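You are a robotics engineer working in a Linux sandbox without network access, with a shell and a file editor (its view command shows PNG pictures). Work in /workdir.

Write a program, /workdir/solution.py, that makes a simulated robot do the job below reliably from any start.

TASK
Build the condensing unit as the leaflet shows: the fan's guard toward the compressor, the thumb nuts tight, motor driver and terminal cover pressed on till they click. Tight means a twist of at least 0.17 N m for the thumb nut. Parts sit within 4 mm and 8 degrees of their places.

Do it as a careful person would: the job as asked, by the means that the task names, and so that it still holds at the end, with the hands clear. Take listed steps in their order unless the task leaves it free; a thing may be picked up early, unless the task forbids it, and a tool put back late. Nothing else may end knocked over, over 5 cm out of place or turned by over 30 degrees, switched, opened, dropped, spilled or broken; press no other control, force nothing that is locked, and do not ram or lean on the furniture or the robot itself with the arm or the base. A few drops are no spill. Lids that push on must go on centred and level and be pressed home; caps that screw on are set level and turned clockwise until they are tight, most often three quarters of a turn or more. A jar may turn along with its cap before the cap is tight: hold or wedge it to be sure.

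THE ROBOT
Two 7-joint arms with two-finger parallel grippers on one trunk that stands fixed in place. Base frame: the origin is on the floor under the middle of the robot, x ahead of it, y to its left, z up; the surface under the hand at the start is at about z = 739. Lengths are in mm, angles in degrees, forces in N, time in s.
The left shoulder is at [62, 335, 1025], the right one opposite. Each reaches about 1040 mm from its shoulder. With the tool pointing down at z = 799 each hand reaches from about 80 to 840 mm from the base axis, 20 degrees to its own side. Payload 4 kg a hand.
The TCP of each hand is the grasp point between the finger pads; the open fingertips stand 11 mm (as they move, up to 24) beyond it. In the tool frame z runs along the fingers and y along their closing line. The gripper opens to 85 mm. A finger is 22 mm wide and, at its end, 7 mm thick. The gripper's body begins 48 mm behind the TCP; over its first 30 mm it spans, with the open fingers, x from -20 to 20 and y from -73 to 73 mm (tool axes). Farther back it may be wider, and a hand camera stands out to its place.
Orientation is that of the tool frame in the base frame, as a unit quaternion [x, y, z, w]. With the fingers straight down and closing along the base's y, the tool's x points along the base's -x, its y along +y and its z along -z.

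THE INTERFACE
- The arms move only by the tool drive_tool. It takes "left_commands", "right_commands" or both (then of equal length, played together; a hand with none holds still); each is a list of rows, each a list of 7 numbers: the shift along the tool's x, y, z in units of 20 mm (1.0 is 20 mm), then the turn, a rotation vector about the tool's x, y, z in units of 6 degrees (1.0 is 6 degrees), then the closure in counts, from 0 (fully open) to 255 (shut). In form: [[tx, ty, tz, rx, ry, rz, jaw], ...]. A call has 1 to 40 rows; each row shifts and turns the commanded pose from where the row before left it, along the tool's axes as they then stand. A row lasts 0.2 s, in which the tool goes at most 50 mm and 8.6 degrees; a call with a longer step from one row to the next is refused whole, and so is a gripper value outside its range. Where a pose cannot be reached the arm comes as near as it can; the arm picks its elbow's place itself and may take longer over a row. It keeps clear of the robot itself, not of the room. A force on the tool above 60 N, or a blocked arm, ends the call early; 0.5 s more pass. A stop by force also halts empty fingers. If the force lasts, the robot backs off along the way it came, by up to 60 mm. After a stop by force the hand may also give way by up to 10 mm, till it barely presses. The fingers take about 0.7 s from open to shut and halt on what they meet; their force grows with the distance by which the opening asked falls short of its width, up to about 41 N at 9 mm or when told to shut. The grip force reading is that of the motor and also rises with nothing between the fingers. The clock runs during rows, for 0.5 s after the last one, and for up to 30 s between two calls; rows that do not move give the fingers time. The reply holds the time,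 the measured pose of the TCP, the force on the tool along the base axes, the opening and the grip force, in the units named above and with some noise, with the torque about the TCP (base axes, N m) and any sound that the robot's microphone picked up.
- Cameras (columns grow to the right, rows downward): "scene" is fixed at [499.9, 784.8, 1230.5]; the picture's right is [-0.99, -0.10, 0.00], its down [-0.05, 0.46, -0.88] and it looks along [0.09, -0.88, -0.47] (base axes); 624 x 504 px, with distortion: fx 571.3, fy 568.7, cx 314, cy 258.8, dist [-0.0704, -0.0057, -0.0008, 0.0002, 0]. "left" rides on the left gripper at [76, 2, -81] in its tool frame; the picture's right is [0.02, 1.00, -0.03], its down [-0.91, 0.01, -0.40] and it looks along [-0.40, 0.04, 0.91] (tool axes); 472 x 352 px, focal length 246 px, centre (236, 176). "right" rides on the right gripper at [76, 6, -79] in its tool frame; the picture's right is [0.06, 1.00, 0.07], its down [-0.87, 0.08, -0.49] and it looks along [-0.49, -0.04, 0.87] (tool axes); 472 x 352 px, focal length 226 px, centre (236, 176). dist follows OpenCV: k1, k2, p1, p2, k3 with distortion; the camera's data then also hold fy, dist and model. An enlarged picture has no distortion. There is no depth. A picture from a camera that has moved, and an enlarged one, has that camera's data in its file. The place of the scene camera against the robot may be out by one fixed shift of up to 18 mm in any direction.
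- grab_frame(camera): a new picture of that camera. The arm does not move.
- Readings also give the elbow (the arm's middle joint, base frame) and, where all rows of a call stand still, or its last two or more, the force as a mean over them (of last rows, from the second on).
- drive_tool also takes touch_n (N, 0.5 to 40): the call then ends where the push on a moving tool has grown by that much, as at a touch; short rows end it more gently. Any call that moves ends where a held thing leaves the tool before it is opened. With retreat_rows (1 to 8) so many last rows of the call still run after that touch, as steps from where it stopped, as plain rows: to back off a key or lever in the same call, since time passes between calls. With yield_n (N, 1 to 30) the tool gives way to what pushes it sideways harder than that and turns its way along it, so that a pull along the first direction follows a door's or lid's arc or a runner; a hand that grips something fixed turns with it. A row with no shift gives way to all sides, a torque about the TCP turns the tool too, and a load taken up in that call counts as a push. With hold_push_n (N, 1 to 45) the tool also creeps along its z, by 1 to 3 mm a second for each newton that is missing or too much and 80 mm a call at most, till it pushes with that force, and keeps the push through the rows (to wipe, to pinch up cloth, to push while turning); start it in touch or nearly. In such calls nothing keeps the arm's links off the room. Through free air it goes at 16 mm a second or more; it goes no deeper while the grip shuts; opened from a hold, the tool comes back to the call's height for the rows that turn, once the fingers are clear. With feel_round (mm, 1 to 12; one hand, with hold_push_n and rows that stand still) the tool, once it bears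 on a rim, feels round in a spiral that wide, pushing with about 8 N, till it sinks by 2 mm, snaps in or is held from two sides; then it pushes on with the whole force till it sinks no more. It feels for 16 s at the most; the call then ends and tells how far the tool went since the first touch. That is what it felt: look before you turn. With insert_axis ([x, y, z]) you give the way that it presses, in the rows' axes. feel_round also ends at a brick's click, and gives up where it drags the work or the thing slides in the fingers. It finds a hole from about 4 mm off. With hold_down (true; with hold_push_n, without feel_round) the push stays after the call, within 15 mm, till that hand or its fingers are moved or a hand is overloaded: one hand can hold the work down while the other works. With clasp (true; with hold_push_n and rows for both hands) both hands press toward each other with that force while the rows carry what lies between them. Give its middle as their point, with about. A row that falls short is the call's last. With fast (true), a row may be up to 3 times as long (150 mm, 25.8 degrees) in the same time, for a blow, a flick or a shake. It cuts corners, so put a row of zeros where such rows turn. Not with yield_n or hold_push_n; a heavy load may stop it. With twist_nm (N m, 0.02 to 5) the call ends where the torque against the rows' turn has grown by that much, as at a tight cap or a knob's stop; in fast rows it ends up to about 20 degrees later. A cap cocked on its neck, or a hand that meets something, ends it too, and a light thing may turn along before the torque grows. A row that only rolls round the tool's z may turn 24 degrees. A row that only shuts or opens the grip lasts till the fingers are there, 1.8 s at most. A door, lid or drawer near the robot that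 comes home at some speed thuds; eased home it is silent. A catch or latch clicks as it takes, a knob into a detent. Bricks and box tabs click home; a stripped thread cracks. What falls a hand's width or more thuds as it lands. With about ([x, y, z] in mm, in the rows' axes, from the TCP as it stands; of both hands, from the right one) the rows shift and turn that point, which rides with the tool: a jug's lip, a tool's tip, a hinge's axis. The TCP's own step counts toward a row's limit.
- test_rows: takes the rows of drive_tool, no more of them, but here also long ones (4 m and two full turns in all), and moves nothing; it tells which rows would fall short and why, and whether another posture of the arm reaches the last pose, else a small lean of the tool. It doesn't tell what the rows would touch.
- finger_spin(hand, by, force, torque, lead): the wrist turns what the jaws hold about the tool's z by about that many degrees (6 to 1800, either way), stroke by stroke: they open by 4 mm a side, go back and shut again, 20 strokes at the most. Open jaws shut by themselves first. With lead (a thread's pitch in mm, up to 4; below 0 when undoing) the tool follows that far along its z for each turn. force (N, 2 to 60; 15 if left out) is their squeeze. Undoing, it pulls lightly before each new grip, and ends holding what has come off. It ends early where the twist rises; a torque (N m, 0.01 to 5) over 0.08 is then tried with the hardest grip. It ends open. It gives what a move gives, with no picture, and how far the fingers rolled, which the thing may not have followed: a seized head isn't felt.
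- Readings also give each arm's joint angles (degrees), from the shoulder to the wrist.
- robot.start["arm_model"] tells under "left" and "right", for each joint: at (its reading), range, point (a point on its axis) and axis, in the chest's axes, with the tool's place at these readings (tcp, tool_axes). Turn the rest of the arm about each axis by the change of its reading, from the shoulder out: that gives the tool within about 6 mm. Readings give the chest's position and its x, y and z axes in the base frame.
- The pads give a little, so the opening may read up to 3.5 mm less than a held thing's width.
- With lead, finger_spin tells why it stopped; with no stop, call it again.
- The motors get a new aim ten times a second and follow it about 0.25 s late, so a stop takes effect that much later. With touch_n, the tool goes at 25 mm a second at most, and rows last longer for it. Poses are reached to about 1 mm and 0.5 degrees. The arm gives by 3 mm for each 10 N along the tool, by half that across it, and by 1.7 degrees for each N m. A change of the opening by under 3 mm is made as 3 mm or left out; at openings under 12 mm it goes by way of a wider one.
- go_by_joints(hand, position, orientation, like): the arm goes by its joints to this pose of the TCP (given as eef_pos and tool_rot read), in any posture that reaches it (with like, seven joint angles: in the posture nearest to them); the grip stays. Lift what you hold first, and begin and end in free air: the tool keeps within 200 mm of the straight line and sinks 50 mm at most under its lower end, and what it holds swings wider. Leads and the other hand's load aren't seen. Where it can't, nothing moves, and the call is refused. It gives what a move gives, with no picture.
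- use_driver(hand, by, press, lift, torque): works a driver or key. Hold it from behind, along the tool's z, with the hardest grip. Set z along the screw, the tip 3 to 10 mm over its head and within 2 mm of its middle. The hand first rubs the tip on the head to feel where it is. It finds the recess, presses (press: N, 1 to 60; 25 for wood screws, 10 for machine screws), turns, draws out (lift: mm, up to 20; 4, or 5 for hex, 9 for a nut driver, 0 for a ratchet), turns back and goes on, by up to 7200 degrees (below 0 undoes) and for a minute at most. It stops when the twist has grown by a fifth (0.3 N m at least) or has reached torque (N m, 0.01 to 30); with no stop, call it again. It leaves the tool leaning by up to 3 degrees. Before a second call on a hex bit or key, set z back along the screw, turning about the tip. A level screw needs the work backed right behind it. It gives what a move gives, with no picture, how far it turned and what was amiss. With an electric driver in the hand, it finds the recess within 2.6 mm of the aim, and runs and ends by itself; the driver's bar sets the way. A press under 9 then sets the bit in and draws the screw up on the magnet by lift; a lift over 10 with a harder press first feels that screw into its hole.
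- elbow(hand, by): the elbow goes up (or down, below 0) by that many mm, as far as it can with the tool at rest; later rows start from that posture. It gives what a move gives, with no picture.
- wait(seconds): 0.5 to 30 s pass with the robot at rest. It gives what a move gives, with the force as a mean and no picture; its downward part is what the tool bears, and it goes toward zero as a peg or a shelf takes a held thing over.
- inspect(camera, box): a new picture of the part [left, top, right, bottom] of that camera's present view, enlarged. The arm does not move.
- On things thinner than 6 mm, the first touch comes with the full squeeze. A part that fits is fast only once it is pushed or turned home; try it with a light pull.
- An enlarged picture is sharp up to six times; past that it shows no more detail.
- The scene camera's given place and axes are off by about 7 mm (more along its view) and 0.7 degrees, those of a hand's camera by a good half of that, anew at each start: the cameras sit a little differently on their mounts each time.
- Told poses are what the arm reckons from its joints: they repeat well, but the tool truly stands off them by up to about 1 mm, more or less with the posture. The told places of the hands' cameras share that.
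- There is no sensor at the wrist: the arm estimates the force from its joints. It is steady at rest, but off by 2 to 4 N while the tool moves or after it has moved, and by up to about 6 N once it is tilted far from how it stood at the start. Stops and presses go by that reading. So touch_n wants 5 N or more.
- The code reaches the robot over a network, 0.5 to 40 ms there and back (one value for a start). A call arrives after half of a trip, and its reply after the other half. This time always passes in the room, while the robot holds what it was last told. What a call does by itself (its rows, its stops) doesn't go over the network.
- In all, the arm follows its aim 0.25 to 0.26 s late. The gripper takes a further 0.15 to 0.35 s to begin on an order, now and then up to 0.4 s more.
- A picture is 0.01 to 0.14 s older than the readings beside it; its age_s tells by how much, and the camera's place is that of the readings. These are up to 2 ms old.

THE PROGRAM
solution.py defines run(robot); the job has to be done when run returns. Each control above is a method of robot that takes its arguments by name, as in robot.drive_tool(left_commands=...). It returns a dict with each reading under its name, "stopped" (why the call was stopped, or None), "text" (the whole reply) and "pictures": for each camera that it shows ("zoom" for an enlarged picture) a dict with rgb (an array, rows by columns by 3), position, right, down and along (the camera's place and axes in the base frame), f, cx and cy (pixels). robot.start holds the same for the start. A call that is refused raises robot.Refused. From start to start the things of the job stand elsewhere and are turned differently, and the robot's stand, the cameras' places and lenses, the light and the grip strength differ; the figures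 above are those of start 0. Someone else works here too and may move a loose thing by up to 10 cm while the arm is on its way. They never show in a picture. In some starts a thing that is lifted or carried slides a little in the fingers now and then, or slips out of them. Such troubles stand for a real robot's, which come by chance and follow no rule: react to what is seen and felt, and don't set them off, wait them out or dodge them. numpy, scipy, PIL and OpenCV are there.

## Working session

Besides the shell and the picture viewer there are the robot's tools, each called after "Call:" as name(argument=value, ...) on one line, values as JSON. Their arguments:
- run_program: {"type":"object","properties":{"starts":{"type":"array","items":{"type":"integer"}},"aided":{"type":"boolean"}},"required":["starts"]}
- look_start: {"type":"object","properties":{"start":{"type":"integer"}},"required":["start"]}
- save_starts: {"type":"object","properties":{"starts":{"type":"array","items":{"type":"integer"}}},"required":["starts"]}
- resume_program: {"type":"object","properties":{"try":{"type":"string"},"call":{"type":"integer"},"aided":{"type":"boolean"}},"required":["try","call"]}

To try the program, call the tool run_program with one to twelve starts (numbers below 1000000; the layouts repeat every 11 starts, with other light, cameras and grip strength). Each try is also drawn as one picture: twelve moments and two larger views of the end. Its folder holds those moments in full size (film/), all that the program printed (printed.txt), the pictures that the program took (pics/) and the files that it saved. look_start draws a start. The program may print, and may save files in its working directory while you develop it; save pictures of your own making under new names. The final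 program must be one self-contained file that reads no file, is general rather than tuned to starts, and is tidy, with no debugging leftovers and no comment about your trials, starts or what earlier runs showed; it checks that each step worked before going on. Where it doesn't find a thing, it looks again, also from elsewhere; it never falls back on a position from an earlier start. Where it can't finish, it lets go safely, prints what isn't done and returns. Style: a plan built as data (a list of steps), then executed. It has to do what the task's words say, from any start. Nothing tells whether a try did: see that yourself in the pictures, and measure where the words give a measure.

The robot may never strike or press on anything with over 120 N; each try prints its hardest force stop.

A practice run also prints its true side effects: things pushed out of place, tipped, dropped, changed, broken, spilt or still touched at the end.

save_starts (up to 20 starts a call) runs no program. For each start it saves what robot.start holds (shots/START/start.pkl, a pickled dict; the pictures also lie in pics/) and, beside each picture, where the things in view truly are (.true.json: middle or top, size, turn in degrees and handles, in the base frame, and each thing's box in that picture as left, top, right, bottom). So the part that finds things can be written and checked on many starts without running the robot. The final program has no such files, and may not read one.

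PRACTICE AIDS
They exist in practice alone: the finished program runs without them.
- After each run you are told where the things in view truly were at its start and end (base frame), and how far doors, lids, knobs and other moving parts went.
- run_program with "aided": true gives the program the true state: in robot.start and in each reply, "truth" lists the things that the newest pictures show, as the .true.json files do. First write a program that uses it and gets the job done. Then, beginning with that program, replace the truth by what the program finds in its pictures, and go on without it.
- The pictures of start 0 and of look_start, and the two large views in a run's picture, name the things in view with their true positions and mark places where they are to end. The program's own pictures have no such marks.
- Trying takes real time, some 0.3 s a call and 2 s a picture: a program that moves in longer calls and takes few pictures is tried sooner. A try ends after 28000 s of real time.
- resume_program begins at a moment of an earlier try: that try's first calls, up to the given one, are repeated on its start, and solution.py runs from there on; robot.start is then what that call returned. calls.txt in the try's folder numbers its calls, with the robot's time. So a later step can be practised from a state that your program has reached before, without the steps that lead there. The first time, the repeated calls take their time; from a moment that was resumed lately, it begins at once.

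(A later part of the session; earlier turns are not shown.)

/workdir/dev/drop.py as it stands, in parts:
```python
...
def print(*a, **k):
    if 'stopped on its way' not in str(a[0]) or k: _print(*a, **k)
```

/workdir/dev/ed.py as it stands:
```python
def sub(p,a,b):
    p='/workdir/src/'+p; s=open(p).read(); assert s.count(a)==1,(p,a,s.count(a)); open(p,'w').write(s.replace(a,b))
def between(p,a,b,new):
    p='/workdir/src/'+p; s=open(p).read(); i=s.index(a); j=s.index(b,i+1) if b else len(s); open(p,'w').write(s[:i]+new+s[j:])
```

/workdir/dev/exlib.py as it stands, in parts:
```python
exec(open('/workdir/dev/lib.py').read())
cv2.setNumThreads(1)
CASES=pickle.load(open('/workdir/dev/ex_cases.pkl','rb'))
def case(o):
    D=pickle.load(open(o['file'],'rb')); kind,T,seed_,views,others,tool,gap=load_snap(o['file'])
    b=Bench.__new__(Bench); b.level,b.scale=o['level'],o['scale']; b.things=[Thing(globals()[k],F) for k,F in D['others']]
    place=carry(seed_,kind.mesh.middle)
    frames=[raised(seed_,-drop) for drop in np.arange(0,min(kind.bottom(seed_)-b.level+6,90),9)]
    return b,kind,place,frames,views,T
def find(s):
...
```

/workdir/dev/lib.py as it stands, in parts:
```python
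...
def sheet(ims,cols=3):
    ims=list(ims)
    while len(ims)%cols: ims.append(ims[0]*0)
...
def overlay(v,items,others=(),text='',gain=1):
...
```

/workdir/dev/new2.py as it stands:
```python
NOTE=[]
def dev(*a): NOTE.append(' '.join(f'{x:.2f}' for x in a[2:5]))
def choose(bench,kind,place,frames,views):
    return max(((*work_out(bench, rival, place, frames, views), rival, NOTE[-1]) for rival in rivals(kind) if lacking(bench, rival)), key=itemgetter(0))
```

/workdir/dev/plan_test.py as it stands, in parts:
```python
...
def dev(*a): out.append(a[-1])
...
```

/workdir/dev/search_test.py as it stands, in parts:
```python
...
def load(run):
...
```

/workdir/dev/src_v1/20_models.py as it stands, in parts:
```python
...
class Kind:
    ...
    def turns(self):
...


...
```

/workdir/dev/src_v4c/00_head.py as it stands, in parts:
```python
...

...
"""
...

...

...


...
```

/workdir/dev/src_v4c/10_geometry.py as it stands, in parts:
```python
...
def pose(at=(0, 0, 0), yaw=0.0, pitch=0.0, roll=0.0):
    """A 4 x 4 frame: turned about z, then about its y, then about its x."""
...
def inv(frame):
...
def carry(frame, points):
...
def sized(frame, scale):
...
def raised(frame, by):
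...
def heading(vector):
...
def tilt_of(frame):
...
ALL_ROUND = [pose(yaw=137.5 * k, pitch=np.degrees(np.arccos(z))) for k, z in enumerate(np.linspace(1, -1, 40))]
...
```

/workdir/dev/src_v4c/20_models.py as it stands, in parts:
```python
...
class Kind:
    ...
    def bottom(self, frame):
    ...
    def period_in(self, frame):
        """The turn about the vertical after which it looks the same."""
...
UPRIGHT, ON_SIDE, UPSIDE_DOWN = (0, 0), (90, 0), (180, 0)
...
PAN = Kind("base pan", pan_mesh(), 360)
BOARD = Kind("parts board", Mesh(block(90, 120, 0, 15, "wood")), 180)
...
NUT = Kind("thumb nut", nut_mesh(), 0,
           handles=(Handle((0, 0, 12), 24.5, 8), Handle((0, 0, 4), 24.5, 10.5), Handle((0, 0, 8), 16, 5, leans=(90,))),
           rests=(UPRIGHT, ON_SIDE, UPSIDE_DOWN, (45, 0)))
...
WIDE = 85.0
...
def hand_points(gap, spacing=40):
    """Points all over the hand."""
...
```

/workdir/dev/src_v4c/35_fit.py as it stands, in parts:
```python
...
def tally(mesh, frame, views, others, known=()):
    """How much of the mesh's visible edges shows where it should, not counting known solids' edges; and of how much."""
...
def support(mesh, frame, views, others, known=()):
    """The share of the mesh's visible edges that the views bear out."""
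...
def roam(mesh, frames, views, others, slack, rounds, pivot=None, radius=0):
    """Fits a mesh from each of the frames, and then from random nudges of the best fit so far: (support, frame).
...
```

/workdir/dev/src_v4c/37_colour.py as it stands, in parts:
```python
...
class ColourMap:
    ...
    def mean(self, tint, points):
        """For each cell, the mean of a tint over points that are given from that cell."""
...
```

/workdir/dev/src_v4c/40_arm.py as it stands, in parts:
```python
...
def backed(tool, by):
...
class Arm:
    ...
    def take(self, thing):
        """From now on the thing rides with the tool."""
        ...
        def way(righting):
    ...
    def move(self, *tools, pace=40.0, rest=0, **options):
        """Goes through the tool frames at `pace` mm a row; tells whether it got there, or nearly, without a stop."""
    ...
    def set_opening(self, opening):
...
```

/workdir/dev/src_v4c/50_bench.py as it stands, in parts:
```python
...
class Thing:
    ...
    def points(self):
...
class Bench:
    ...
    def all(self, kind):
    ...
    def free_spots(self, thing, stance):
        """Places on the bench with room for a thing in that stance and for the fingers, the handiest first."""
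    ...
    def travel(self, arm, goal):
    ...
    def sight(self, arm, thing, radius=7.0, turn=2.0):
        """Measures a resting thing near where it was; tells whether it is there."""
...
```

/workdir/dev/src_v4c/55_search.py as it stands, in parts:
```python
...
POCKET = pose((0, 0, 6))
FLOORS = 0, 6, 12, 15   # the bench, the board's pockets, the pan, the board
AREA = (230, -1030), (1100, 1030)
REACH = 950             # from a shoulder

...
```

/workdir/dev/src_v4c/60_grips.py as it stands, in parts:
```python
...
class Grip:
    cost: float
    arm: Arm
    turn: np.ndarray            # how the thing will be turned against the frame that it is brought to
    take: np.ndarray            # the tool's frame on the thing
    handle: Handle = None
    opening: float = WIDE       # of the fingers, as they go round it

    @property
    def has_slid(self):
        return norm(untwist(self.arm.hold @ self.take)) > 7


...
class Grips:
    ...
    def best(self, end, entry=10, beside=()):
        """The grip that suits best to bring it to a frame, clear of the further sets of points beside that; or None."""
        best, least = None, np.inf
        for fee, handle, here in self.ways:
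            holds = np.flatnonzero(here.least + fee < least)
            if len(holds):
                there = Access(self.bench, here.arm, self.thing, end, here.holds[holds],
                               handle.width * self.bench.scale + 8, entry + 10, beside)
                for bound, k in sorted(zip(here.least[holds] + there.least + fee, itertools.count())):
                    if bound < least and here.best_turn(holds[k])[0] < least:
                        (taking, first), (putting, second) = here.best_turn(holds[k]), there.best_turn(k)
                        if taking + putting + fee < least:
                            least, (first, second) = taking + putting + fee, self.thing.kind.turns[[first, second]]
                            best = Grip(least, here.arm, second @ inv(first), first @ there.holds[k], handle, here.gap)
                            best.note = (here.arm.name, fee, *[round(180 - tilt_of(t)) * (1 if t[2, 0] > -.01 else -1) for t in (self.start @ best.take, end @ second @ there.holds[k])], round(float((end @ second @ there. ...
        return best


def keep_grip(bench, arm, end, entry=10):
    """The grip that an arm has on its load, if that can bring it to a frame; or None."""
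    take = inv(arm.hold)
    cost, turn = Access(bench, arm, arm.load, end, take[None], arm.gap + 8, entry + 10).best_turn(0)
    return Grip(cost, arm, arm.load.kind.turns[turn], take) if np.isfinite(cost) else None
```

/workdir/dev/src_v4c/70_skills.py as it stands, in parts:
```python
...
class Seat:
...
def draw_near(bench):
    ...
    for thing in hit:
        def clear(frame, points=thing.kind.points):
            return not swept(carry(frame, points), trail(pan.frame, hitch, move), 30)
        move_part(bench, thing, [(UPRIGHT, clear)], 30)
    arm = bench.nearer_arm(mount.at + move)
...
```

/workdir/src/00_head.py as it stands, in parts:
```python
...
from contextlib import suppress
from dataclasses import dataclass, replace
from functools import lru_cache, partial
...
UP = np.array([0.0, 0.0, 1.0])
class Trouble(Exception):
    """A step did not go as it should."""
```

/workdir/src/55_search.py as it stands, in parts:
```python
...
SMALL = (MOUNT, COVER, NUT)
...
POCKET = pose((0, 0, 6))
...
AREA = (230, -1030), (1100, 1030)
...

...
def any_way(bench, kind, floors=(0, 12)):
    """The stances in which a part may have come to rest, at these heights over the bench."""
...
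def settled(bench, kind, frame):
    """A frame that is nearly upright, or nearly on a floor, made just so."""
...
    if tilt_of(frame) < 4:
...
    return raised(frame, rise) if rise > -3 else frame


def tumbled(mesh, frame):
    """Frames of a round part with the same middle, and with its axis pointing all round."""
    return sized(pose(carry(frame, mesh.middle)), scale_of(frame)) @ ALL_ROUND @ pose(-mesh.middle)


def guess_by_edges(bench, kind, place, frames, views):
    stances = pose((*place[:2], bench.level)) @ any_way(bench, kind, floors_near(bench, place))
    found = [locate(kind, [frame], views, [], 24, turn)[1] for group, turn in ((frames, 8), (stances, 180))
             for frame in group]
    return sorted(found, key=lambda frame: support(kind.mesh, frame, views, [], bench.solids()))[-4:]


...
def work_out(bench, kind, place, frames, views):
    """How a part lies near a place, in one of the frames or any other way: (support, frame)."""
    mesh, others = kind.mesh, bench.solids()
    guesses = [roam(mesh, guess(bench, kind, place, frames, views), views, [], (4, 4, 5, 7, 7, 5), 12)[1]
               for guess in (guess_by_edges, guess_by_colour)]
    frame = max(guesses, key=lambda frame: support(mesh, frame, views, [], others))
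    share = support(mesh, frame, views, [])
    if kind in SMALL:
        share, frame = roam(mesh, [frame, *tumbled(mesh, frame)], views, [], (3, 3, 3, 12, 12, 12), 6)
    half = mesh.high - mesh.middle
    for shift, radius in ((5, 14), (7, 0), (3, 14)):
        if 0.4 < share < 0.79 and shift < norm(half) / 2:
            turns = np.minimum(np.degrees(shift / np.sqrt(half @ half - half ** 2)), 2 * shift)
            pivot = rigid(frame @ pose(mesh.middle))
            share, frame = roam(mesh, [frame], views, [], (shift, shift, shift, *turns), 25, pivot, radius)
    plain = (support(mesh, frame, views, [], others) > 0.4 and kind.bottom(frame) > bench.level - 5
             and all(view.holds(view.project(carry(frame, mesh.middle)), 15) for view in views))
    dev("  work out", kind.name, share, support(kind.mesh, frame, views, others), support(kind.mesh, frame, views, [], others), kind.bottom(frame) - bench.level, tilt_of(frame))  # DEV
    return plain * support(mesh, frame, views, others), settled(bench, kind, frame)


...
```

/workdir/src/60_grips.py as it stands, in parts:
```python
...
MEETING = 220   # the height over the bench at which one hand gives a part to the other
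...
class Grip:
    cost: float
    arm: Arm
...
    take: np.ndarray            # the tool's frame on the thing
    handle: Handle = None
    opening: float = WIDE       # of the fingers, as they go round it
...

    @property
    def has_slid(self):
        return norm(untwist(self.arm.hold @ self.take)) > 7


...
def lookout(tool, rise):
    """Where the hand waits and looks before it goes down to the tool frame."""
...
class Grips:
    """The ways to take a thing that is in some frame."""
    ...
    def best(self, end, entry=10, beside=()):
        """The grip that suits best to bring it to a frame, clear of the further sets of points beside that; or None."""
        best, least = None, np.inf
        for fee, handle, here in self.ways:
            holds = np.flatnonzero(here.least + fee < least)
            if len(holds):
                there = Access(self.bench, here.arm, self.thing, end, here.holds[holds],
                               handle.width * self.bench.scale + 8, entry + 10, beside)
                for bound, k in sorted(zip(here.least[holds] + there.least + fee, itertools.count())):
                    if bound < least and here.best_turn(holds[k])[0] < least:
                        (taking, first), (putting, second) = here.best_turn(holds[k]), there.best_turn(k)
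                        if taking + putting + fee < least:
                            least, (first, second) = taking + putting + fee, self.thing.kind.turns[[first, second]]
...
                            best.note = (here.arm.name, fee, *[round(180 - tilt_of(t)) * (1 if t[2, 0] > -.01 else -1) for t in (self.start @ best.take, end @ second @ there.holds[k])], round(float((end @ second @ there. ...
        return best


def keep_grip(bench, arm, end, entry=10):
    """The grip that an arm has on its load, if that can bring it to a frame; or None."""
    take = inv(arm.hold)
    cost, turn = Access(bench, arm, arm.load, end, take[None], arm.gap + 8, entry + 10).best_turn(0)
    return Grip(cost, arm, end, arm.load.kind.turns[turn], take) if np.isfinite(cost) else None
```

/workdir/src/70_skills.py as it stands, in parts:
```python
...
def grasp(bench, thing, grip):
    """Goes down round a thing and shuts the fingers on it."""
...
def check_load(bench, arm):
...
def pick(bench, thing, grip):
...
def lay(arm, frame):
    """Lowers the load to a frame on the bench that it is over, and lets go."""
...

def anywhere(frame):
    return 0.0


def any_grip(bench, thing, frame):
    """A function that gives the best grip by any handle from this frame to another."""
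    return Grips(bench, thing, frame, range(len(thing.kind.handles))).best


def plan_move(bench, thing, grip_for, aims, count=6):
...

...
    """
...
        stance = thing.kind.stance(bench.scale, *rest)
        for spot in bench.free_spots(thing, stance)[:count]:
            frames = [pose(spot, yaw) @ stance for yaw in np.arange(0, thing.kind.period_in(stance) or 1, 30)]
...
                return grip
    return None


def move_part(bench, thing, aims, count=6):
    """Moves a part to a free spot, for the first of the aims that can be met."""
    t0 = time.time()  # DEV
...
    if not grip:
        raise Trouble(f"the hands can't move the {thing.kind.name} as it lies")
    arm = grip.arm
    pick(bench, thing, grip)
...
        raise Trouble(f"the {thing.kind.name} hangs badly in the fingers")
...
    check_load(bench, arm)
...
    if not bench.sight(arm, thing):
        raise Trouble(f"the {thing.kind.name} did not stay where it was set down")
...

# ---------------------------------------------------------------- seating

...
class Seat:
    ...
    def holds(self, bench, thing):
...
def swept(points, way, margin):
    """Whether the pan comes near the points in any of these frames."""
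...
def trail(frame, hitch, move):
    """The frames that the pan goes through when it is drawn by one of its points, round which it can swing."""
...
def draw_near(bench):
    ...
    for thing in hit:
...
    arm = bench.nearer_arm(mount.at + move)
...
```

```bash
cd /workdir; cat /tmp/ex2.txt; cp -r src dev/src_v4c; cat > /tmp/e.py <<'E'
exec(open('/workdir/dev/ed.py').read())
sub('60_grips.py','''    turn: np.ndarray            # how the thing will be turned against the frame that it is brought to
''','''    end: np.ndarray             # the frame that the thing is brought to
    turn: np.ndarray            # how it will be turned against that frame
''')
sub('60_grips.py','''    opening: float = WIDE       # of the fingers, as they go round it
''','''    opening: float = WIDE       # of the fingers, as they go round it
    then: "Grip" = None         # with which the other hand takes it over
''')
sub('60_grips.py','''                            best = Grip(least, here.arm, second @ inv(first), first @ there.holds[k], handle, here.gap)
''','''                            take = first @ there.holds[k]
                            best = Grip(least, here.arm, end, second @ inv(first), take, handle, here.gap)
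''')
sub('60_grips.py','Grip(cost, arm, arm.load.kind.turns[turn], take)','Grip(cost, arm, end, arm.load.kind.turns[turn], take)')
between('70_skills.py','def anywhere(frame):','# ---------------------------------------------------------------- seating','''def anywhere(frame):
    return 0.0


def any_grip(bench, thing, frame):
    """A function that gives the best grip by any handle from this frame to another."""
    return Grips(bench, thing, frame, range(len(thing.kind.handles))).best


def plan_move(bench, thing, grip_for, aims, count=6):
    """A grip that brings a part to a free spot; or None.

    Each aim is a way to rest, and a function that tells what it costs to go on from such a frame.
    """
    for rest, cost_from in aims:
        stance = thing.kind.stance(bench.scale, *rest)
        for spot in bench.free_spots(thing, stance)[:count]:
            frames = [pose(spot, yaw) @ stance for yaw in np.arange(0, thing.kind.period_in(stance) or 1, 30)]
            cost, grip = min(((grip.cost + cost_from(grip.end), grip) for grip in map(grip_for, frames) if grip),
                             key=itemgetter(0), default=(np.inf, None))
            if np.isfinite(cost):
                return grip
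    return None


def move_part(bench, thing, aims, count=6):
    """Moves a part to a free spot, for the first of the aims that can be met."""
    t0 = time.time()  # DEV
    grip = plan_move(bench, thing, any_grip(bench, thing, thing.frame), aims, count)
    dev("plan move", time.time() - t0, grip and (grip.end[:3, 3], round(tilt_of(grip.end))))  # DEV
    if not grip:
        raise Trouble(f"the hands can't move the {thing.kind.name} as it lies")
    arm = grip.arm
    pick(bench, thing, grip)
    if grip.has_slid and not (grip := plan_move(bench, thing, partial(keep_grip, bench, arm), aims, count)):
        raise Trouble(f"the {thing.kind.name} hangs badly in the fingers")
    bench.travel(arm, raised(grip.end @ grip.turn @ inv(arm.hold), 25))
    check_load(bench, arm)
    lay(arm, grip.end @ grip.turn)
    if not bench.sight(arm, thing):
        raise Trouble(f"the {thing.kind.name} did not stay where it was set down")


def free_hands(bench):
    """Sets down what a hand still holds: on a free spot, or else right where it is."""
    for arm in bench.arms:
        thing = arm.load
        if thing:
            arm.rest()
            aims = [(rest, anywhere) for rest in (*thing.kind.rests, UPRIGHT)]
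            grip = arm.grips and plan_move(bench, thing, partial(keep_grip, bench, arm), aims)
            with suppress(Trouble):
                if grip:
                    bench.travel(arm, raised(grip.end @ grip.turn @ inv(arm.hold), 35))
                    lay(arm, grip.end @ grip.turn)
            if arm.load and arm.grips:
                lay(arm, raised(thing.frame, bench.level - thing.kind.bottom(thing.frame)))
            arm.load, thing.astray = None, True


def plan_hand_over(bench, thing, start, seat):
    """The grip with which one hand takes a part up, so that the other can take it to its seat; or None."""
    grips = []
    for (giver, taker), yaw in itertools.product(itertools.permutations(bench.arms), (0, -25, 25)):
        meeting = sized(pose((560, 0, bench.level + MEETING), yaw, roll=45 * giver.side), bench.scale)
        if taking := Grips(bench, thing, meeting, arms=[taker]).best(seat.frame(bench), seat.entry):
            tool = meeting @ taking.take
            hand = [carry(stage, hand_points(gap, 10))
                    for stage, gap in ((tool, 40), (lookout(tool, 20), 85), (lookout(tool, 70), 85))]
            if giving := Grips(bench, thing, start, [1], [giver]).best(meeting, -10, hand):
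                grips.append(replace(giving, cost=giving.cost + taking.cost, then=taking))
    return min(grips, key=lambda grip: grip.cost, default=None)


def hand_over(bench, thing, giving):
    giver, taker = giving.arm, giving.then.arm
    pick(bench, thing, giving)
    bench.travel(giver, giving.end @ giving.turn @ inv(giver.hold))
    check_load(bench, giver)
    thing.frame = thing.frame @ inv(giving.turn)
    giver.take(thing)
    bench.travel(taker, backed(thing.frame @ giving.then.take, 200))
    grasp(bench, thing, giving.then)
    taker.take(thing)
    giver.load = None
    giver.set_opening(giver.gap + 12)
    giver.move(backed(giver.tool, 25), backed(giver.tool, 200), pace=20)
    check_load(bench, taker)


def fetch(bench, thing, seat):
    """Gets a part into a hand that can seat it, first moving it or standing it up if need be; gives the grip."""
    def direct(frame):
        upright = min(tilt_of(frame @ turn) for turn in kind.turns) < (20 if stands else 50)
        return upright and Grips(bench, thing, frame).best(seat.frame(bench), seat.entry)

    def onward(frame):
        if stands:
            return plan_move(bench, thing, any_grip(bench, thing, frame), [(UPRIGHT, partial(cost, direct))], 2)
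        return plan_hand_over(bench, thing, frame, seat)

    def cost(way, frame):
        grip = way(frame)
        return grip.cost if grip else np.inf

    kind, stands = thing.kind, UPRIGHT in thing.kind.rests
    aims = [(rest, partial(cost, direct if rest == UPRIGHT else onward)) for rest in kind.rests if rest != UPSIDE_DOWN]
    for _ in range(4):
        if grip := direct(thing.frame):
            pick(bench, thing, grip)
            return grip
        if grip := not stands and onward(thing.frame):
            hand_over(bench, thing, grip)
            return grip.then
        move_part(bench, thing, aims + [(rest, anywhere) for rest in kind.rests])
    raise Trouble(f"the {kind.name} does not come to hand")


''')
sub('00_head.py','import dataclass','import dataclass, replace')
sub('70_skills.py','''        def clear(frame, points=thing.kind.points):
            return not swept(carry(frame, points), trail(pan.frame, hitch, move), 30)
        move_part(bench, thing, [(UPRIGHT, clear)], 30)''','''        def aside(frame, points=thing.kind.points):
            return np.inf if swept(carry(frame, points), trail(pan.frame, hitch, move), 30) else 0.0
        move_part(bench, thing, [(UPRIGHT, aside)], 30)''')
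sub('55_search.py','''FLOORS = 0, 6, 12, 15   # the bench, the board's pockets, the pan, the board
AREA = (230, -1030), (1100, 1030)
REACH = 950             # from a shoulder''','''FLOORS = {PAN: [12], BOARD: [6, 15]}    # the heights at which parts rest on these
AREA = (230, -1030), (1100, 1030)
REACH = 950                             # from a shoulder''')
sub('55_search.py','''    if tilt_of(frame) < 4:
        frame = sized(pose(carry(frame, kind.mesh.middle), heading(frame[:, 0])), bench.scale) @ pose(-kind.mesh.middle)
    rise = min(bench.level + bench.scale * np.array(FLOORS) - kind.bottom(frame), key=abs)''','''    middle = carry(frame, kind.mesh.middle)
    if tilt_of(frame) < 4:
        frame = sized(pose(middle, heading(frame[:, 0])), bench.scale) @ pose(-kind.mesh.middle)
    floors = [floor for base in FLOORS for thing in bench.all(base) for floor in FLOORS[base]
              if (np.abs(carry(inv(thing.frame), middle)) < base.mesh.high)[:2].all()]
    rise = min(bench.level + bench.scale * np.array([0, *floors]) - kind.bottom(frame), key=abs)''')
E
python3 /tmp/e.py; cat dev/ed.py; grep -n "seating" src/70_skills.py; cat dev/plan_test.py
```

```text
293 [(('WRONG', 'WRONG'), 6), (('WRONG', 'none'), 1), (('WRONG', 'ok'), 14), (('far', 'WRONG'), 1), (('far', 'far'), 12), (('far', 'ok'), 18), (('miss', 'miss'), 2), (('miss', 'ok'), 7), (('none', 'WRONG'), 12), (('none', 'none'), 57), (('ok', 'WRONG'), 2), (('ok', 'ok'), 161)] mean s 25.7420907614581
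def sub(p,a,b):
    p='/workdir/src/'+p; s=open(p).read(); assert s.count(a)==1,(p,a,s.count(a)); open(p,'w').write(s.replace(a,b))
def between(p,a,b,new):
    p='/workdir/src/'+p; s=open(p).read(); i=s.index(a); j=s.index(b,i+1) if b else len(s); open(p,'w').write(s[:i]+new+s[j:])
197:# ---------------------------------------------------------------- seating
exec(open('dev/lib.py').read())
out=[]
def dev(*a): out.append(a[-1])
for n in range(11):
    b,wide,zoom=load_survey(n); t0=time.time(); out=[]; pan=b.first(PAN)
    for name,action,done,*args in PLAN[1:]:
        if action is install:
            seat,=args; frame=seat.frame(b)
            t=min([t for t in b.all(seat.kind) if not t.seat],key=lambda t:norm(t.at-frame[:3,3]))
            o=Grips(b,t,t.frame).best(frame,seat.entry); o=o and o.note; t.frame=frame; t.seat=seat
            out.append(seat.kind.name.split()[-1][:4]+':'+(f'{o[0][0]}{o[2]}'+(f'/{o[4]}' if o[4] else '')+f'({o[5]+o[6]:.0f})' if o else 'NONE'))
        elif action is draw_near and not done(b):
            t1=time.time(); m,move,hit=plan_slide(b,pan); b.shift(pan,trail(pan.frame,carry(inv(pan.frame),m.at),move)[-1]); out.append(round(time.time()-t1,1))
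        elif action is tighten: a=best_stroke(b,pan.frame,args[0].points[0][1][:2]); out.append(f'{a[0].name[0]}{len(a[1])}')
    print(n,*out,round(time.time()-t0))
```

```bash
cd /workdir && grep -vE '^(ok>ok|none>none|miss>ok|far>ok|WRONG>ok|far>far)' dev/ex_last.txt | cut -c1-150; echo; grep -E '>ok' dev/ex_last.txt | awk '{for(i=1;i<=NF;i++) if($i ~ /^[0-9.]+>[0-9.]+$/){split($i,a,">"); if(a[2]<0.76) print}}' | cut -c1-140; sed -n 1,113p src/35_fit.py
```

```text
WRONG>WRONG 231:644 terminal c 0.68>0.68 tilt 180 bot 0 0.68 0.68 0.68 | None 17s
WRONG>WRONG 231:650 terminal c 0.72>0.73 tilt 180 bot 0 0.73 0.73 0.73 | None 15s
WRONG>WRONG 231:1244 discharge  0.75>0.75 tilt 163 bot 11 0.77 0.75 0.56 | ([39, -45, -7], 4, None) 22s
WRONG>WRONG 232:958 receiver 0.66>0.92 tilt 90 bot 0 0.92 0.92 0.87 | None 14s
WRONG>WRONG 235:377 thumb nut 0.85>0.66 tilt 89 bot 39 0.76 0.66 0.71 | ([2, 9, -16], 95, None) 29s
WRONG>none 241:475 thumb nut 0.68>0.57 tilt 105 bot 0 0.57 0.57 0.57 | None 20s
WRONG>WRONG 231:388 thumb nut 0.66>0.72 tilt 4 bot 6 0.72 0.72 0.63 | ([-1, -1, 5], 180, 32) 27s
far>WRONG 234:581 thumb nut 0.47>0.77 tilt 0 bot 6 0.77 0.77 0.72 | ([0, 1, 5], 180, 55) 24s
ok>WRONG 237:477 thumb nut 0.91>0.69 tilt 57 bot 6 0.69 0.69 0.69 | ([-2, 1, 4], 180, 35) 24s
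miss>miss 237:1147 condenser 0.45>0.58 tilt 83 bot 0 0.58 0.58 0.56 | ([6, 5, -2], 98, 10) 31s
miss>miss 237:1153 condenser 0.00>0.54 tilt 82 bot 0 0.54 0.54 0.51 | ([6, 5, -3], 98, 22) 30s
ok>WRONG 238:1012 condenser 0.92>0.74 tilt 180 bot 13 0.74 0.74 0.73 | ([-1, -1, -8], 0, 54) 39s
none>WRONG 200:151 compressor 0.00>0.80 tilt 0 bot 0 0.80 0.80 0.80 | None 51s
none>WRONG 232:903 fan 0.00>0.93 tilt 0 bot 12 0.95 0.93 0.77 | None 24s
none>WRONG 232:1319 receiver 0.00>0.90 tilt 180 bot 0 0.90 0.90 0.85 | None 7s
none>WRONG 232:1650 receiver 0.00>0.85 tilt 180 bot 0 0.85 0.85 0.85 | None 7s
none>WRONG 237:1941 condenser 0.00>0.83 tilt 97 bot 0 0.83 0.83 0.81 | None 13s
none>WRONG 240:260 compressor 0.00>0.78 tilt 0 bot 0 0.78 0.78 0.77 | None 57s
none>WRONG 240:535 compressor 0.00>0.78 tilt 0 bot 0 0.78 0.78 0.78 | None 59s
none>WRONG 240:668 compressor 0.00>0.81 tilt 0 bot 0 0.81 0.81 0.80 | None 49s
none>WRONG 240:1599 compressor 0.00>0.81 tilt 0 bot 0 0.81 0.81 0.80 | None 54s
none>WRONG 241:1103 condenser 0.45>0.82 tilt 86 bot 0 0.81 0.82 0.77 | None 30s
none>WRONG 241:1311 condenser 0.50>0.77 tilt 87 bot 0 0.77 0.77 0.71 | None 20s
none>WRONG 241:2018 condenser 0.58>0.81 tilt 87 bot 0 0.81 0.81 0.75 | None 32s

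WRONG>ok 232:570 thumb nut 0.76>0.75 tilt 179 bot 0 0.75 0.75 0.75 | ([0, 0, 0], 178, None) 20s
ok>ok 231:264 compressor 0.75>0.75 tilt 0 bot 0 0.75 0.75 0.75 | ([-1, 0, -1], 0, 50) 66s
ok>ok 231:996 condenser 0.74>0.74 tilt 68 bot 0 0.74 0.74 0.65 | ([0, 1, -2], 69, 33) 22s
ok>ok 232:201 mount 0.73>0.71 tilt 90 bot 0 0.71 0.71 0.71 | ([-1, 1, -2], 90, 1) 12s
ok>ok 232:277 mount 0.64>0.63 tilt 89 bot 0 0.63 0.63 0.63 | ([0, 3, -2], 90, 3) 12s
ok>ok 232:283 mount 0.65>0.66 tilt 90 bot 0 0.66 0.66 0.66 | ([0, 2, -2], 90, 3) 15s
ok>ok 232:486 thumb nut 0.78>0.75 tilt 0 bot 0 0.75 0.75 0.75 | ([-1, 1, -2], 0, 3) 18s
ok>ok 237:241 mount 0.74>0.73 tilt 0 bot 0 0.73 0.73 0.73 | ([0, 1, 1], 0, 3) 11s
ok>ok 239:113 mount 0.76>0.71 tilt 0 bot 0 0.71 0.71 0.71 | ([1, 0, 0], 0, 2) 13s
ok>ok 239:174 mount 0.71>0.72 tilt 178 bot 0 0.72 0.72 0.72 | ([0, 0, 0], 0, 2) 14s
ok>ok 239:180 mount 0.72>0.71 tilt 0 bot 0 0.71 0.71 0.71 | ([0, 0, 0], 0, 0) 13s
ok>ok 239:241 mount 0.72>0.72 tilt 0 bot 0 0.72 0.72 0.72 | ([1, 0, 0], 180, 1) 13s
ok>ok 239:460 thumb nut 0.75>0.74 tilt 5 bot 0 0.74 0.74 0.74 | ([1, 0, 0], 0, 2) 20s
ok>ok 240:94 mount 0.72>0.70 tilt 0 bot 12 0.69 0.70 0.64 | ([1, 1, 0], 0, 2) 14s
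ok>ok 240:138 mount 0.75>0.75 tilt 0 bot 12 0.74 0.75 0.63 | ([0, 1, 0], 0, 1) 15s
ok>ok 240:189 mount 0.72>0.72 tilt 178 bot 0 0.72 0.72 0.72 | ([0, 0, -1], 180, 2) 12s
far>ok 240:254 compressor 0.00>0.75 tilt 0 bot 0 0.75 0.75 0.74 | ([1, 0, 0], 0, 69) 65s


def seek(mesh, frames, views, others, radius, step):
    """Slides the mesh over the level from each frame; gives (score, frame) for each, the best first."""
    line = np.arange(-np.ceil(radius / step), np.ceil(radius / step) + 1) * step
    shifts = np.array([(x, y, 0) for x in line for y in line if np.hypot(x, y) <= radius + step])
    found = []
    for frame in frames:
        scores, weight = np.zeros(len(shifts)), 20.0
        for view in views:
            blur = step * view.f / view.depth(carry(frame, mesh.middle))
            local, normals, weights = view.trace(mesh, frame, others, 6)
            pixels = np.rint(view.project(carry(frame, local) + shifts[:, None])).astype(int)
            u, v = np.clip(pixels, 0, view.size - 1).transpose(2, 0, 1)
            ways = np.rint(np.arctan2(normals[:, 1], normals[:, 0]) * 8 / np.pi).astype(int) % 8
            scores += (view.edge_map(blur)[ways, v, u] * view.holds(pixels)) @ weights
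            weight += weights.sum()
        found.append((scores.max() / weight, pose(shifts[scores.argmax()]) @ frame))
    return sorted(found, key=itemgetter(0), reverse=True)


def fit(mesh, frame, views, others, slack, doubts=(1.5, 1, 0.6, 0.4, 0.3), pivot=None):
    """Moves a mesh onto the edges in the views.

    slack is how far it is likely to be off in shift (3), turn (3) and size (percent), in the pivot's frame.
    """
    pivot = pose(carry(frame, mesh.middle * (slack[6] == 0))) if pivot is None else pivot
    stiffness = np.diag(1 / np.maximum(slack, 1e-6) ** 2)
    rest, moved = inv(pivot) @ frame, np.zeros(7)
    for doubt in doubts:
        traces = [(view, *view.trace(mesh, frame, others)) for view in views]
        for _ in range(2):
            normal, pull = stiffness.copy(), stiffness @ moved
            for view, local, normals, worth in traces:
                if len(local):
                    points = carry(frame, local)
                    planes, trust = view.match(points, normals, doubt)
                    misses = ((points - view.eye) * planes).sum(1)
                    noise = np.hypot(0.5 * view.depth(points) / view.f, 0.08)
                    weights = 0.2 * trust * worth / noise ** 2
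                    weights /= (1 + (misses / np.maximum(1.5 * noise, doubt / 1.5)) ** 2) ** 2
                    planes, arms = planes @ pivot[:3, :3], carry(inv(pivot), points) - moved[:3]
                    slopes = np.c_[planes, np.radians(np.cross(arms, planes)), (arms * planes).sum(1) / 100]
                    normal += slopes.T @ (slopes * weights[:, None])
                    pull += slopes.T @ (misses * weights)
            moved -= np.linalg.solve(normal, pull)
            frame = pivot @ sized(twist(moved), 1 + moved[6] / 100) @ rest
    return frame


def tally(mesh, frame, views, others, known=()):
    """How much of the mesh's visible edges shows where it should, not counting known solids' edges; and of how much."""
    hits, total = 0.0, 5.0
    for view in views:
        local, normals, weights = view.trace(mesh, frame, others, 4)
        if len(local):
            points = carry(frame, local)
            pixels, zoom = view.project(points), view.f / view.depth(points)
            offsets, heights = view.steps(pixels, normals, 5)
            shown = ((np.abs(offsets) < 0.6 + 0.3 * zoom[:, None]) & (heights > 11)).any(1)
            for solid, place in known:
                theirs = view.project(carry(place, view.trace(solid, place, [(mesh, frame)], 2)[0]))
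                shown &= cKDTree(theirs).query(pixels)[0] > 1 + zoom
            hits += weights @ shown
            total += weights.sum()
    return hits, total


def support(mesh, frame, views, others, known=()):
    """The share of the mesh's visible edges that the views bear out."""
    return np.divide(*tally(mesh, frame, views, others, known))


def best_of(mesh, frames, views, others):
    """The frame that explains the most edges with the fewest missing: (support, frame)."""
    hits, totals = np.transpose([tally(mesh, frame, views, others) for frame in frames])
    best = np.argmax(hits ** 3 / totals ** 2)
    return hits[best] / totals[best], frames[best]


def locate(kind, frames, views, others, radius, turn):
    """Where a resting thing is, within `radius` mm and `turn` degrees of one of the frames: (support, frame)."""
    mesh, tipped = kind.mesh, tilt_of(frames[0]) > 0.01
    reach = np.linalg.norm((mesh.corners - mesh.middle) @ frames[0][:2, :3].T, axis=1).max()
    sidelong = unit(views[0].eye - carry(frames[0], mesh.middle))[2] < 0.6
    if sidelong:
        frames = [raised(frame, by) for frame in frames for by in (-1.5, 0, 1.5)]
    for step in [10] * (radius > 50) + [min(radius / 8, 4)] * (radius > 8) + [min(0.4 + reach / 300, 0.8)]:
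        notch = np.degrees(1.5 * step / reach)
        yaws = np.arange(-np.ceil(turn / notch), np.ceil(turn / notch) + 1) * notch
        frames = [turned(frame, yaw, mesh.middle * UP) for frame in frames for yaw in yaws
                  if abs(yaw) <= (kind.period_in(frame) + notch) / 2]
        frames = [frame for _, frame in seek(mesh, frames, views, others, radius, step)[:3]]
        radius, turn = max(7, 1.5 * step), notch / 2
    slack = np.multiply((2, 2, 1, 2, 2, 3, 0), (1, 1, tipped or sidelong, tipped, tipped, 1, 0))
    frames = [fit(mesh, frame, views, others, slack, (0.8, 0.5, 0.3)) for frame in frames[:2]]
    return best_of(mesh, frames, views, others)


def roam(mesh, frames, views, others, slack, rounds, pivot=None, radius=0):
    """Fits a mesh from each of the frames, and then from random nudges of the best fit so far: (support, frame).

    Before each fit, it is slid over the level to the best place within the radius.
    """
    def settle(frame):
        frame = seek(mesh, [frame], views, others, radius, 1.5)[0][1] if radius else frame
        return fit(mesh, frame, views, others, (*slack, 0), (slack[0] / 2, slack[0] / 3, 1, 0.6, 0.3), pivot)

    share, best = best_of(mesh, [settle(frame) for frame in frames], views, others)
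    for nudge in np.random.default_rng(0).normal(0, slack, (rounds, 6)):
        about = pose(carry(best, mesh.middle)) if pivot is None else pivot
        share, best = best_of(mesh, [best, settle(about @ twist(nudge) @ inv(about) @ best)], views, others)
    return share, best
```

```bash
cd /workdir && cat > /tmp/e.py <<'E'
exec(open('/workdir/dev/ed.py').read())
between('55_search.py','def tumbled(','def guess_by_edges','''def tumbled(kind, frame):
    """The frame as it is and turned over; a small part is turned every way."""
    middle = kind.points.mean(0)
    return frame @ pose(middle) @ (ALL_ROUND if kind in SMALL else [pose(), pose(roll=180)]) @ pose(-middle)


''')
sub('55_search.py','''    share = support(mesh, frame, views, [])
    if kind in SMALL:
        share, frame = roam(mesh, [frame, *tumbled(mesh, frame)], views, [], (3, 3, 3, 12, 12, 12), 6)
''','''    share, frame = roam(mesh, tumbled(kind, frame), views, [], (3, 3, 3, 12, 12, 12), 6)
''')
E
python3 /tmp/e.py; python3 dev/ex2.py dev/new2.py 231:388 234:581 237:477 238:1012 237:1147 237:1153 231:644 231:1244 235:377 231:436 234:587 239:460 232:486 232:570
```

```text
14 [(('WRONG', 'WRONG'), 4), (('WRONG', 'ok'), 1), (('far', 'WRONG'), 1), (('miss', 'miss'), 2), (('ok', 'WRONG'), 2), (('ok', 'ok'), 4)] mean s 27.96644721712385
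WRONG>WRONG 231:388 thumb nut 0.66>0.72 tilt 4 bot 5 0.72 0.72 0.63 | ([-1, -1, 6], 180, 32) 29s
far>WRONG 234:581 thumb nut 0.47>0.76 tilt 0 bot 11 0.76 0.76 0.71 | ([0, 1, -1], 180, 55) 28s
ok>WRONG 237:477 thumb nut 0.91>0.81 tilt 0 bot 12 0.80 0.81 0.80 | ([0, 2, 1], 180, 35) 28s
ok>WRONG 238:1012 condenser 0.92>0.74 tilt 180 bot 16 0.74 0.74 0.73 | ([-1, -1, -11], 0, 54) 40s
miss>miss 237:1147 condenser 0.45>0.58 tilt 82 bot 0 0.58 0.58 0.56 | ([6, 5, -3], 98, 10) 35s
miss>miss 237:1153 condenser 0.00>0.54 tilt 82 bot 0 0.54 0.54 0.52 | ([6, 5, -3], 98, 22) 34s
WRONG>WRONG 231:644 terminal c 0.68>0.68 tilt 180 bot 0 0.68 0.68 0.68 | None 17s
WRONG>WRONG 231:1244 discharge  0.75>0.70 tilt 63 bot 9 0.71 0.70 0.53 | ([36, -44, 10], 4, None) 23s
WRONG>WRONG 235:377 thumb nut 0.85>0.66 tilt 89 bot 39 0.76 0.66 0.71 | ([2, 9, -16], 95, None) 30s
ok>ok 231:436 thumb nut 0.75>0.76 tilt 179 bot 11 0.76 0.76 0.63 | ([-1, 0, 0], 180, 11) 34s
ok>ok 234:587 thumb nut 0.79>0.81 tilt 179 bot 11 0.80 0.81 0.78 | ([0, 1, -1], 180, 24) 32s
ok>ok 239:460 thumb nut 0.75>0.75 tilt 0 bot 0 0.75 0.75 0.75 | ([0, 0, 0], 0, 2) 21s
ok>ok 232:486 thumb nut 0.78>0.75 tilt 0 bot 0 0.75 0.75 0.75 | ([-1, 1, -2], 0, 3) 20s
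WRONG>ok 232:570 thumb nut 0.76>0.75 tilt 179 bot 0 0.75 0.75 0.75 | ([0, 0, 0], 178, None) 20s
```

```bash
cd /workdir && cat > dev/m2.py <<'E'
exec(open('/workdir/dev/exlib.py').read())
ims=[]
for s in ['231:388','234:581','237:477','238:1012']:
    o=find(s); b,kind,place,frames,views,T=case(o); t=o['t']; mesh=kind.mesh
    if kind is NUT:
        for roll,dz in ((180,0),(0,-5),(0,0)):
            F=sized(pose(t['centre']+UP*dz,roll=roll),b.scale)@pose(-mesh.middle)
            sh,F=roam(mesh,[F],views,[],(2,2,2,2,2,2),4)
            print(s,roll,dz,round(sh,2),np.round(tally(mesh,F,views,[])),np.round(t['centre']-carry(F,mesh.middle),1),round(tilt_of(F)))
            if roll==180: ims+=[overlay(v,[(mesh,F)],text=s) for v in views]
    else:
        print(s,np.round(tally(mesh,T,views,[])),tilt_of(T)); ims+=[overlay(v,[(mesh,T)],text=s) for v in views]
cv2.imwrite('/workdir/view/s.png',sheet(ims,3))
E
python3 dev/m2.py
```

```text
231:388 180 0 0.81 [292. 361.] [-1.1 -0.5  1.2] 179
231:388 0 -5 0.72 [226. 313.] [-1.4 -0.5  5.9] 2
231:388 0 0 0.54 [169. 314.] [-0.8  0.1  2.1] 2
234:581 180 0 0.84 [242. 288.] [-0.2  1.3 -0.4] 179
234:581 0 -5 0.73 [193. 266.] [-0.2  1.2  4. ] 1
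234:581 0 0 0.72 [193. 269.] [-0.3  1.2  3.9] 1
237:477 180 0 0.93 [311. 334.] [-0.7  1.6 -0.2] 179
237:477 0 -5 0.73 [210. 288.] [-0.8  1.   5.3] 1
237:477 0 0 0.49 [145. 293.] [ 0.6  0.4 -0.3] 1
238:1012 [486. 727.] 0.0
```

View /workdir/view/s.png

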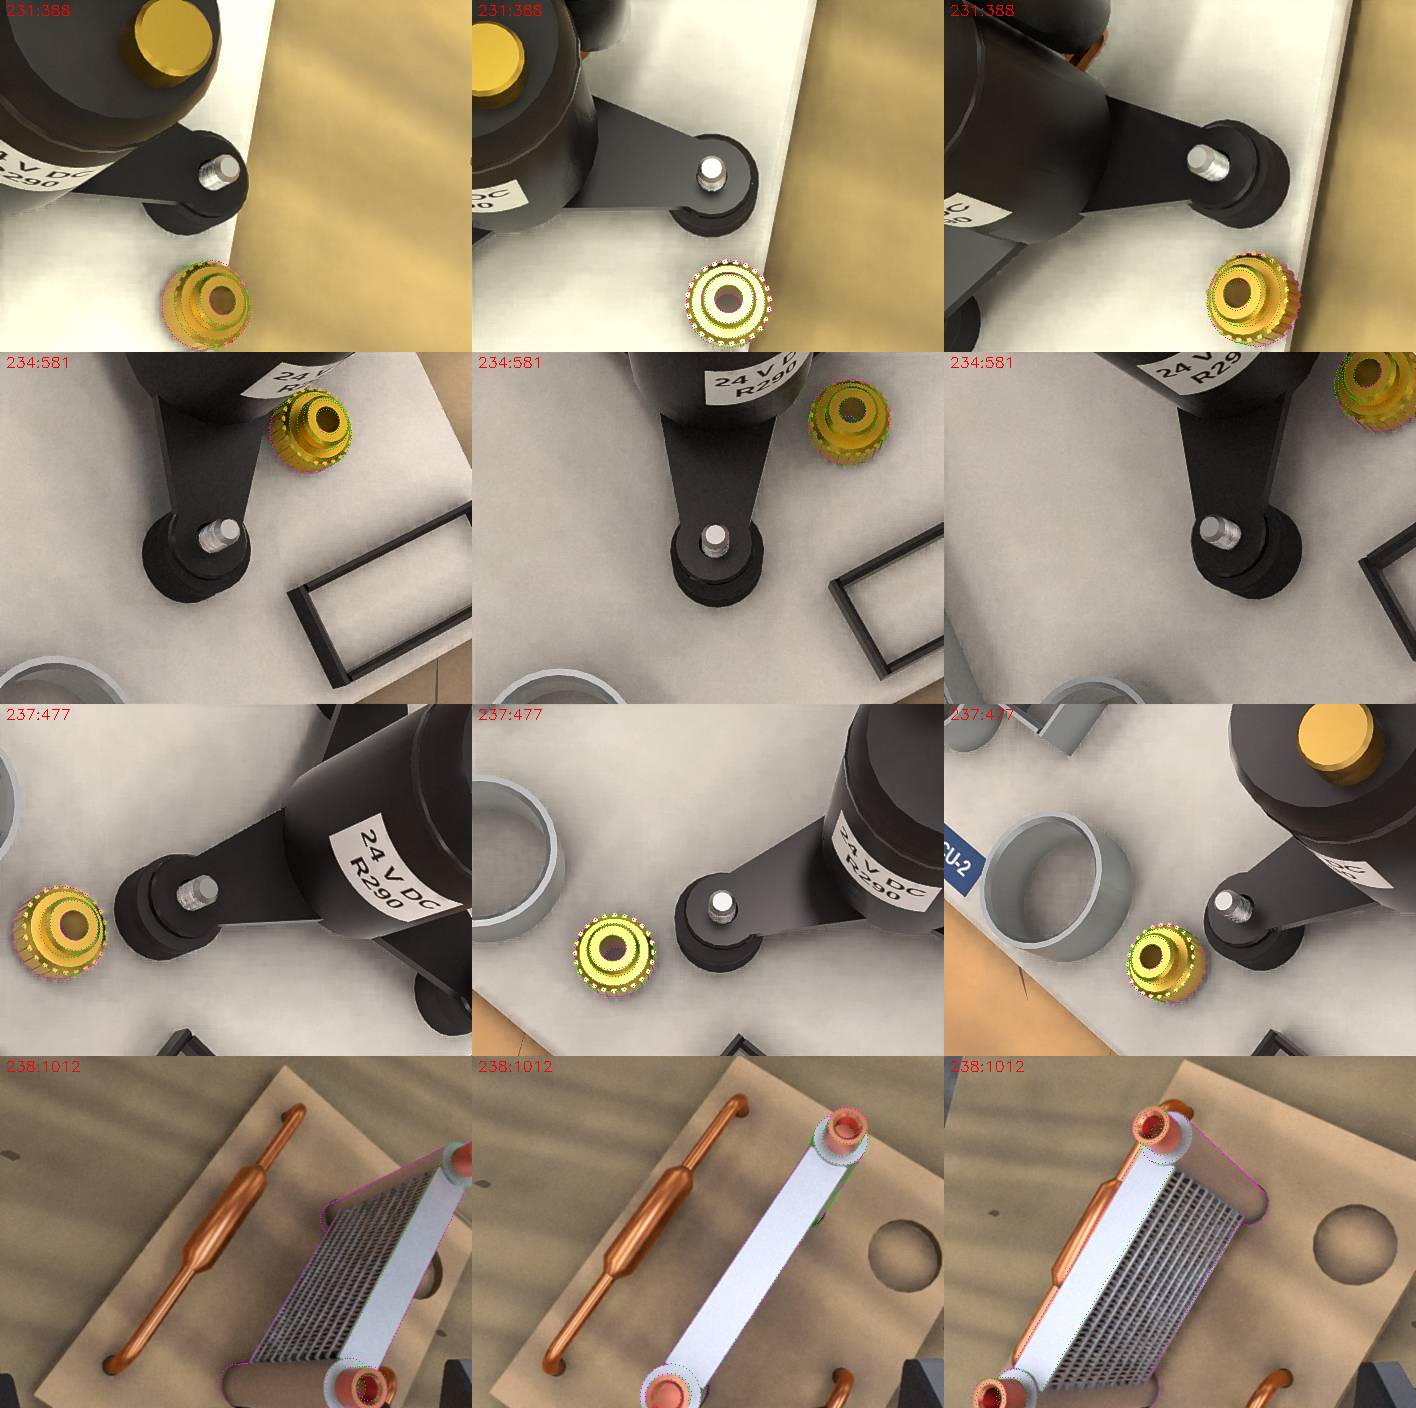

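```bash
cd /workdir && cat > /tmp/e.py <<'E'
exec(open('/workdir/dev/ed.py').read())
between('55_search.py','def tumbled(','def guess_by_edges','')
sub('55_search.py','''    share, frame = roam(mesh, tumbled(kind, frame), views, [], (3, 3, 3, 12, 12, 12), 6)
''','''    flips = [pose(), *[pose(z * UP, roll=180) for z in range(-12, 13, 2)]]
    for turns in (ALL_ROUND, flips) if kind in SMALL else [flips]:
        tumbled = frame @ pose(mesh.middle) @ turns @ pose(-mesh.middle)
        share, frame = roam(mesh, tumbled, views, [], (3, 3, 3, 12, 12, 12), 6)
''')
E
python3 /tmp/e.py; python3 dev/ex2.py dev/new2.py 231:388 234:581 237:477 238:1012 237:1147 237:1153 231:436 234:587 239:460 232:486 232:570 231:1244
```

```text
12 [(('WRONG', 'WRONG'), 2), (('WRONG', 'ok'), 1), (('far', 'WRONG'), 1), (('miss', 'ok'), 2), (('ok', 'WRONG'), 1), (('ok', 'ok'), 5)] mean s 28.629121283690136
WRONG>WRONG 231:388 thumb nut 0.66>0.74 tilt 11 bot 4 0.73 0.74 0.63 | ([-2, -1, 6], 180, 32) 31s
far>WRONG 234:581 thumb nut 0.47>0.77 tilt 0 bot 11 0.77 0.77 0.72 | ([0, 1, -1], 180, 55) 30s
ok>WRONG 237:477 thumb nut 0.91>0.72 tilt 54 bot 6 0.72 0.72 0.72 | ([-2, 1, 4], 180, 35) 29s
ok>ok 238:1012 condenser 0.92>0.91 tilt 0 bot 6 0.87 0.91 0.85 | ([-1, -1, -1], 0, 54) 39s
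miss>ok 237:1147 condenser 0.45>0.86 tilt 98 bot 0 0.86 0.86 0.83 | ([0, 0, 0], 98, 10) 30s
miss>ok 237:1153 condenser 0.00>0.81 tilt 98 bot 0 0.81 0.81 0.78 | ([0, 0, 0], 98, 22) 32s
ok>ok 231:436 thumb nut 0.75>0.76 tilt 179 bot 11 0.76 0.76 0.62 | ([-1, 0, 0], 180, 11) 34s
ok>ok 234:587 thumb nut 0.79>0.81 tilt 179 bot 11 0.81 0.81 0.79 | ([0, 1, -1], 180, 24) 32s
ok>ok 239:460 thumb nut 0.75>0.75 tilt 6 bot 0 0.75 0.75 0.75 | ([1, 0, -1], 0, 2) 21s
ok>ok 232:486 thumb nut 0.78>0.76 tilt 0 bot 0 0.76 0.76 0.76 | ([0, 1, -2], 0, 3) 20s
WRONG>ok 232:570 thumb nut 0.76>0.75 tilt 175 bot 0 0.75 0.75 0.75 | ([0, 0, -1], 178, None) 22s
WRONG>WRONG 231:1244 discharge  0.75>0.70 tilt 63 bot 9 0.71 0.70 0.53 | ([36, -44, 10], 4, None) 23s
```

```bash
cd /workdir && cat > /tmp/e.py <<'E'
exec(open('/workdir/dev/ed.py').read())
sub('55_search.py','def guess_by_edges','''def lookalikes(bench, kind, frame):
    """Frames in which a part could be taken for one in this frame: turned over or, if it is small, any way."""
    middle = kind.mesh.middle
    if kind not in SMALL:
        return frame @ [pose(middle + z * UP, roll=180) for z in range(-12, 13, 2)] @ pose(-middle)
    stances = pose((*carry(frame, middle)[:2], bench.level)) @ any_way(bench, kind)
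    return [*frame @ pose(middle) @ ALL_ROUND @ pose(-middle), *stances]


def guess_by_edges''')
between('55_search.py','    flips = [pose(), ','    half = mesh.high','''    share, frame = roam(mesh, [frame, *lookalikes(bench, kind, frame)], views, [], (3, 3, 3, 12, 12, 12), 6, None, 3)
''')
E
python3 /tmp/e.py; python3 dev/ex2.py dev/new2.py 231:388 234:581 237:477 238:1012 237:1147 237:1153 231:436 234:587 239:460 232:486 232:570 232:277 232:201 239:113 240:94 231:996
```

```text
16 [(('WRONG', 'ok'), 2), (('far', 'ok'), 1), (('miss', 'ok'), 2), (('ok', 'ok'), 11)] mean s 23.759866669774055
WRONG>ok 231:388 thumb nut 0.66>0.82 tilt 178 bot 11 0.82 0.82 0.74 | ([-1, 0, 0], 180, 32) 26s
far>ok 234:581 thumb nut 0.47>0.85 tilt 178 bot 11 0.85 0.85 0.80 | ([0, 1, -1], 180, 55) 25s
ok>ok 237:477 thumb nut 0.91>0.93 tilt 179 bot 12 0.93 0.93 0.93 | ([-1, 2, 1], 180, 35) 25s
ok>ok 238:1012 condenser 0.92>0.91 tilt 0 bot 6 0.87 0.91 0.85 | ([-1, -1, -1], 0, 54) 39s
miss>ok 237:1147 condenser 0.45>0.85 tilt 98 bot 0 0.85 0.85 0.82 | ([0, 0, 0], 98, 10) 29s
miss>ok 237:1153 condenser 0.00>0.82 tilt 98 bot 0 0.82 0.82 0.78 | ([0, 0, 0], 98, 22) 31s
ok>ok 231:436 thumb nut 0.75>0.76 tilt 179 bot 11 0.76 0.76 0.63 | ([-1, 0, 0], 180, 11) 34s
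ok>ok 234:587 thumb nut 0.79>0.82 tilt 177 bot 11 0.81 0.82 0.79 | ([0, 1, -1], 180, 24) 31s
ok>ok 239:460 thumb nut 0.75>0.74 tilt 6 bot 0 0.74 0.74 0.74 | ([1, 1, -1], 0, 2) 21s
ok>ok 232:486 thumb nut 0.78>0.75 tilt 0 bot 0 0.75 0.75 0.75 | ([-1, 1, -2], 0, 3) 20s
WRONG>ok 232:570 thumb nut 0.76>0.75 tilt 179 bot 0 0.75 0.75 0.75 | ([0, 0, 0], 178, None) 21s
ok>ok 232:277 mount 0.64>0.64 tilt 90 bot 0 0.64 0.64 0.64 | ([0, 3, -2], 90, 3) 13s
ok>ok 232:201 mount 0.73>0.73 tilt 90 bot 0 0.73 0.73 0.73 | ([-1, 1, -2], 90, 1) 13s
ok>ok 239:113 mount 0.76>0.71 tilt 0 bot 0 0.71 0.71 0.71 | ([1, 0, 0], 0, 2) 14s
ok>ok 240:94 mount 0.72>0.71 tilt 179 bot 12 0.70 0.71 0.65 | ([1, 1, 0], 0, 2) 15s
ok>ok 231:996 condenser 0.74>0.74 tilt 68 bot 0 0.73 0.74 0.65 | ([0, 1, -2], 69, 33) 24s
```

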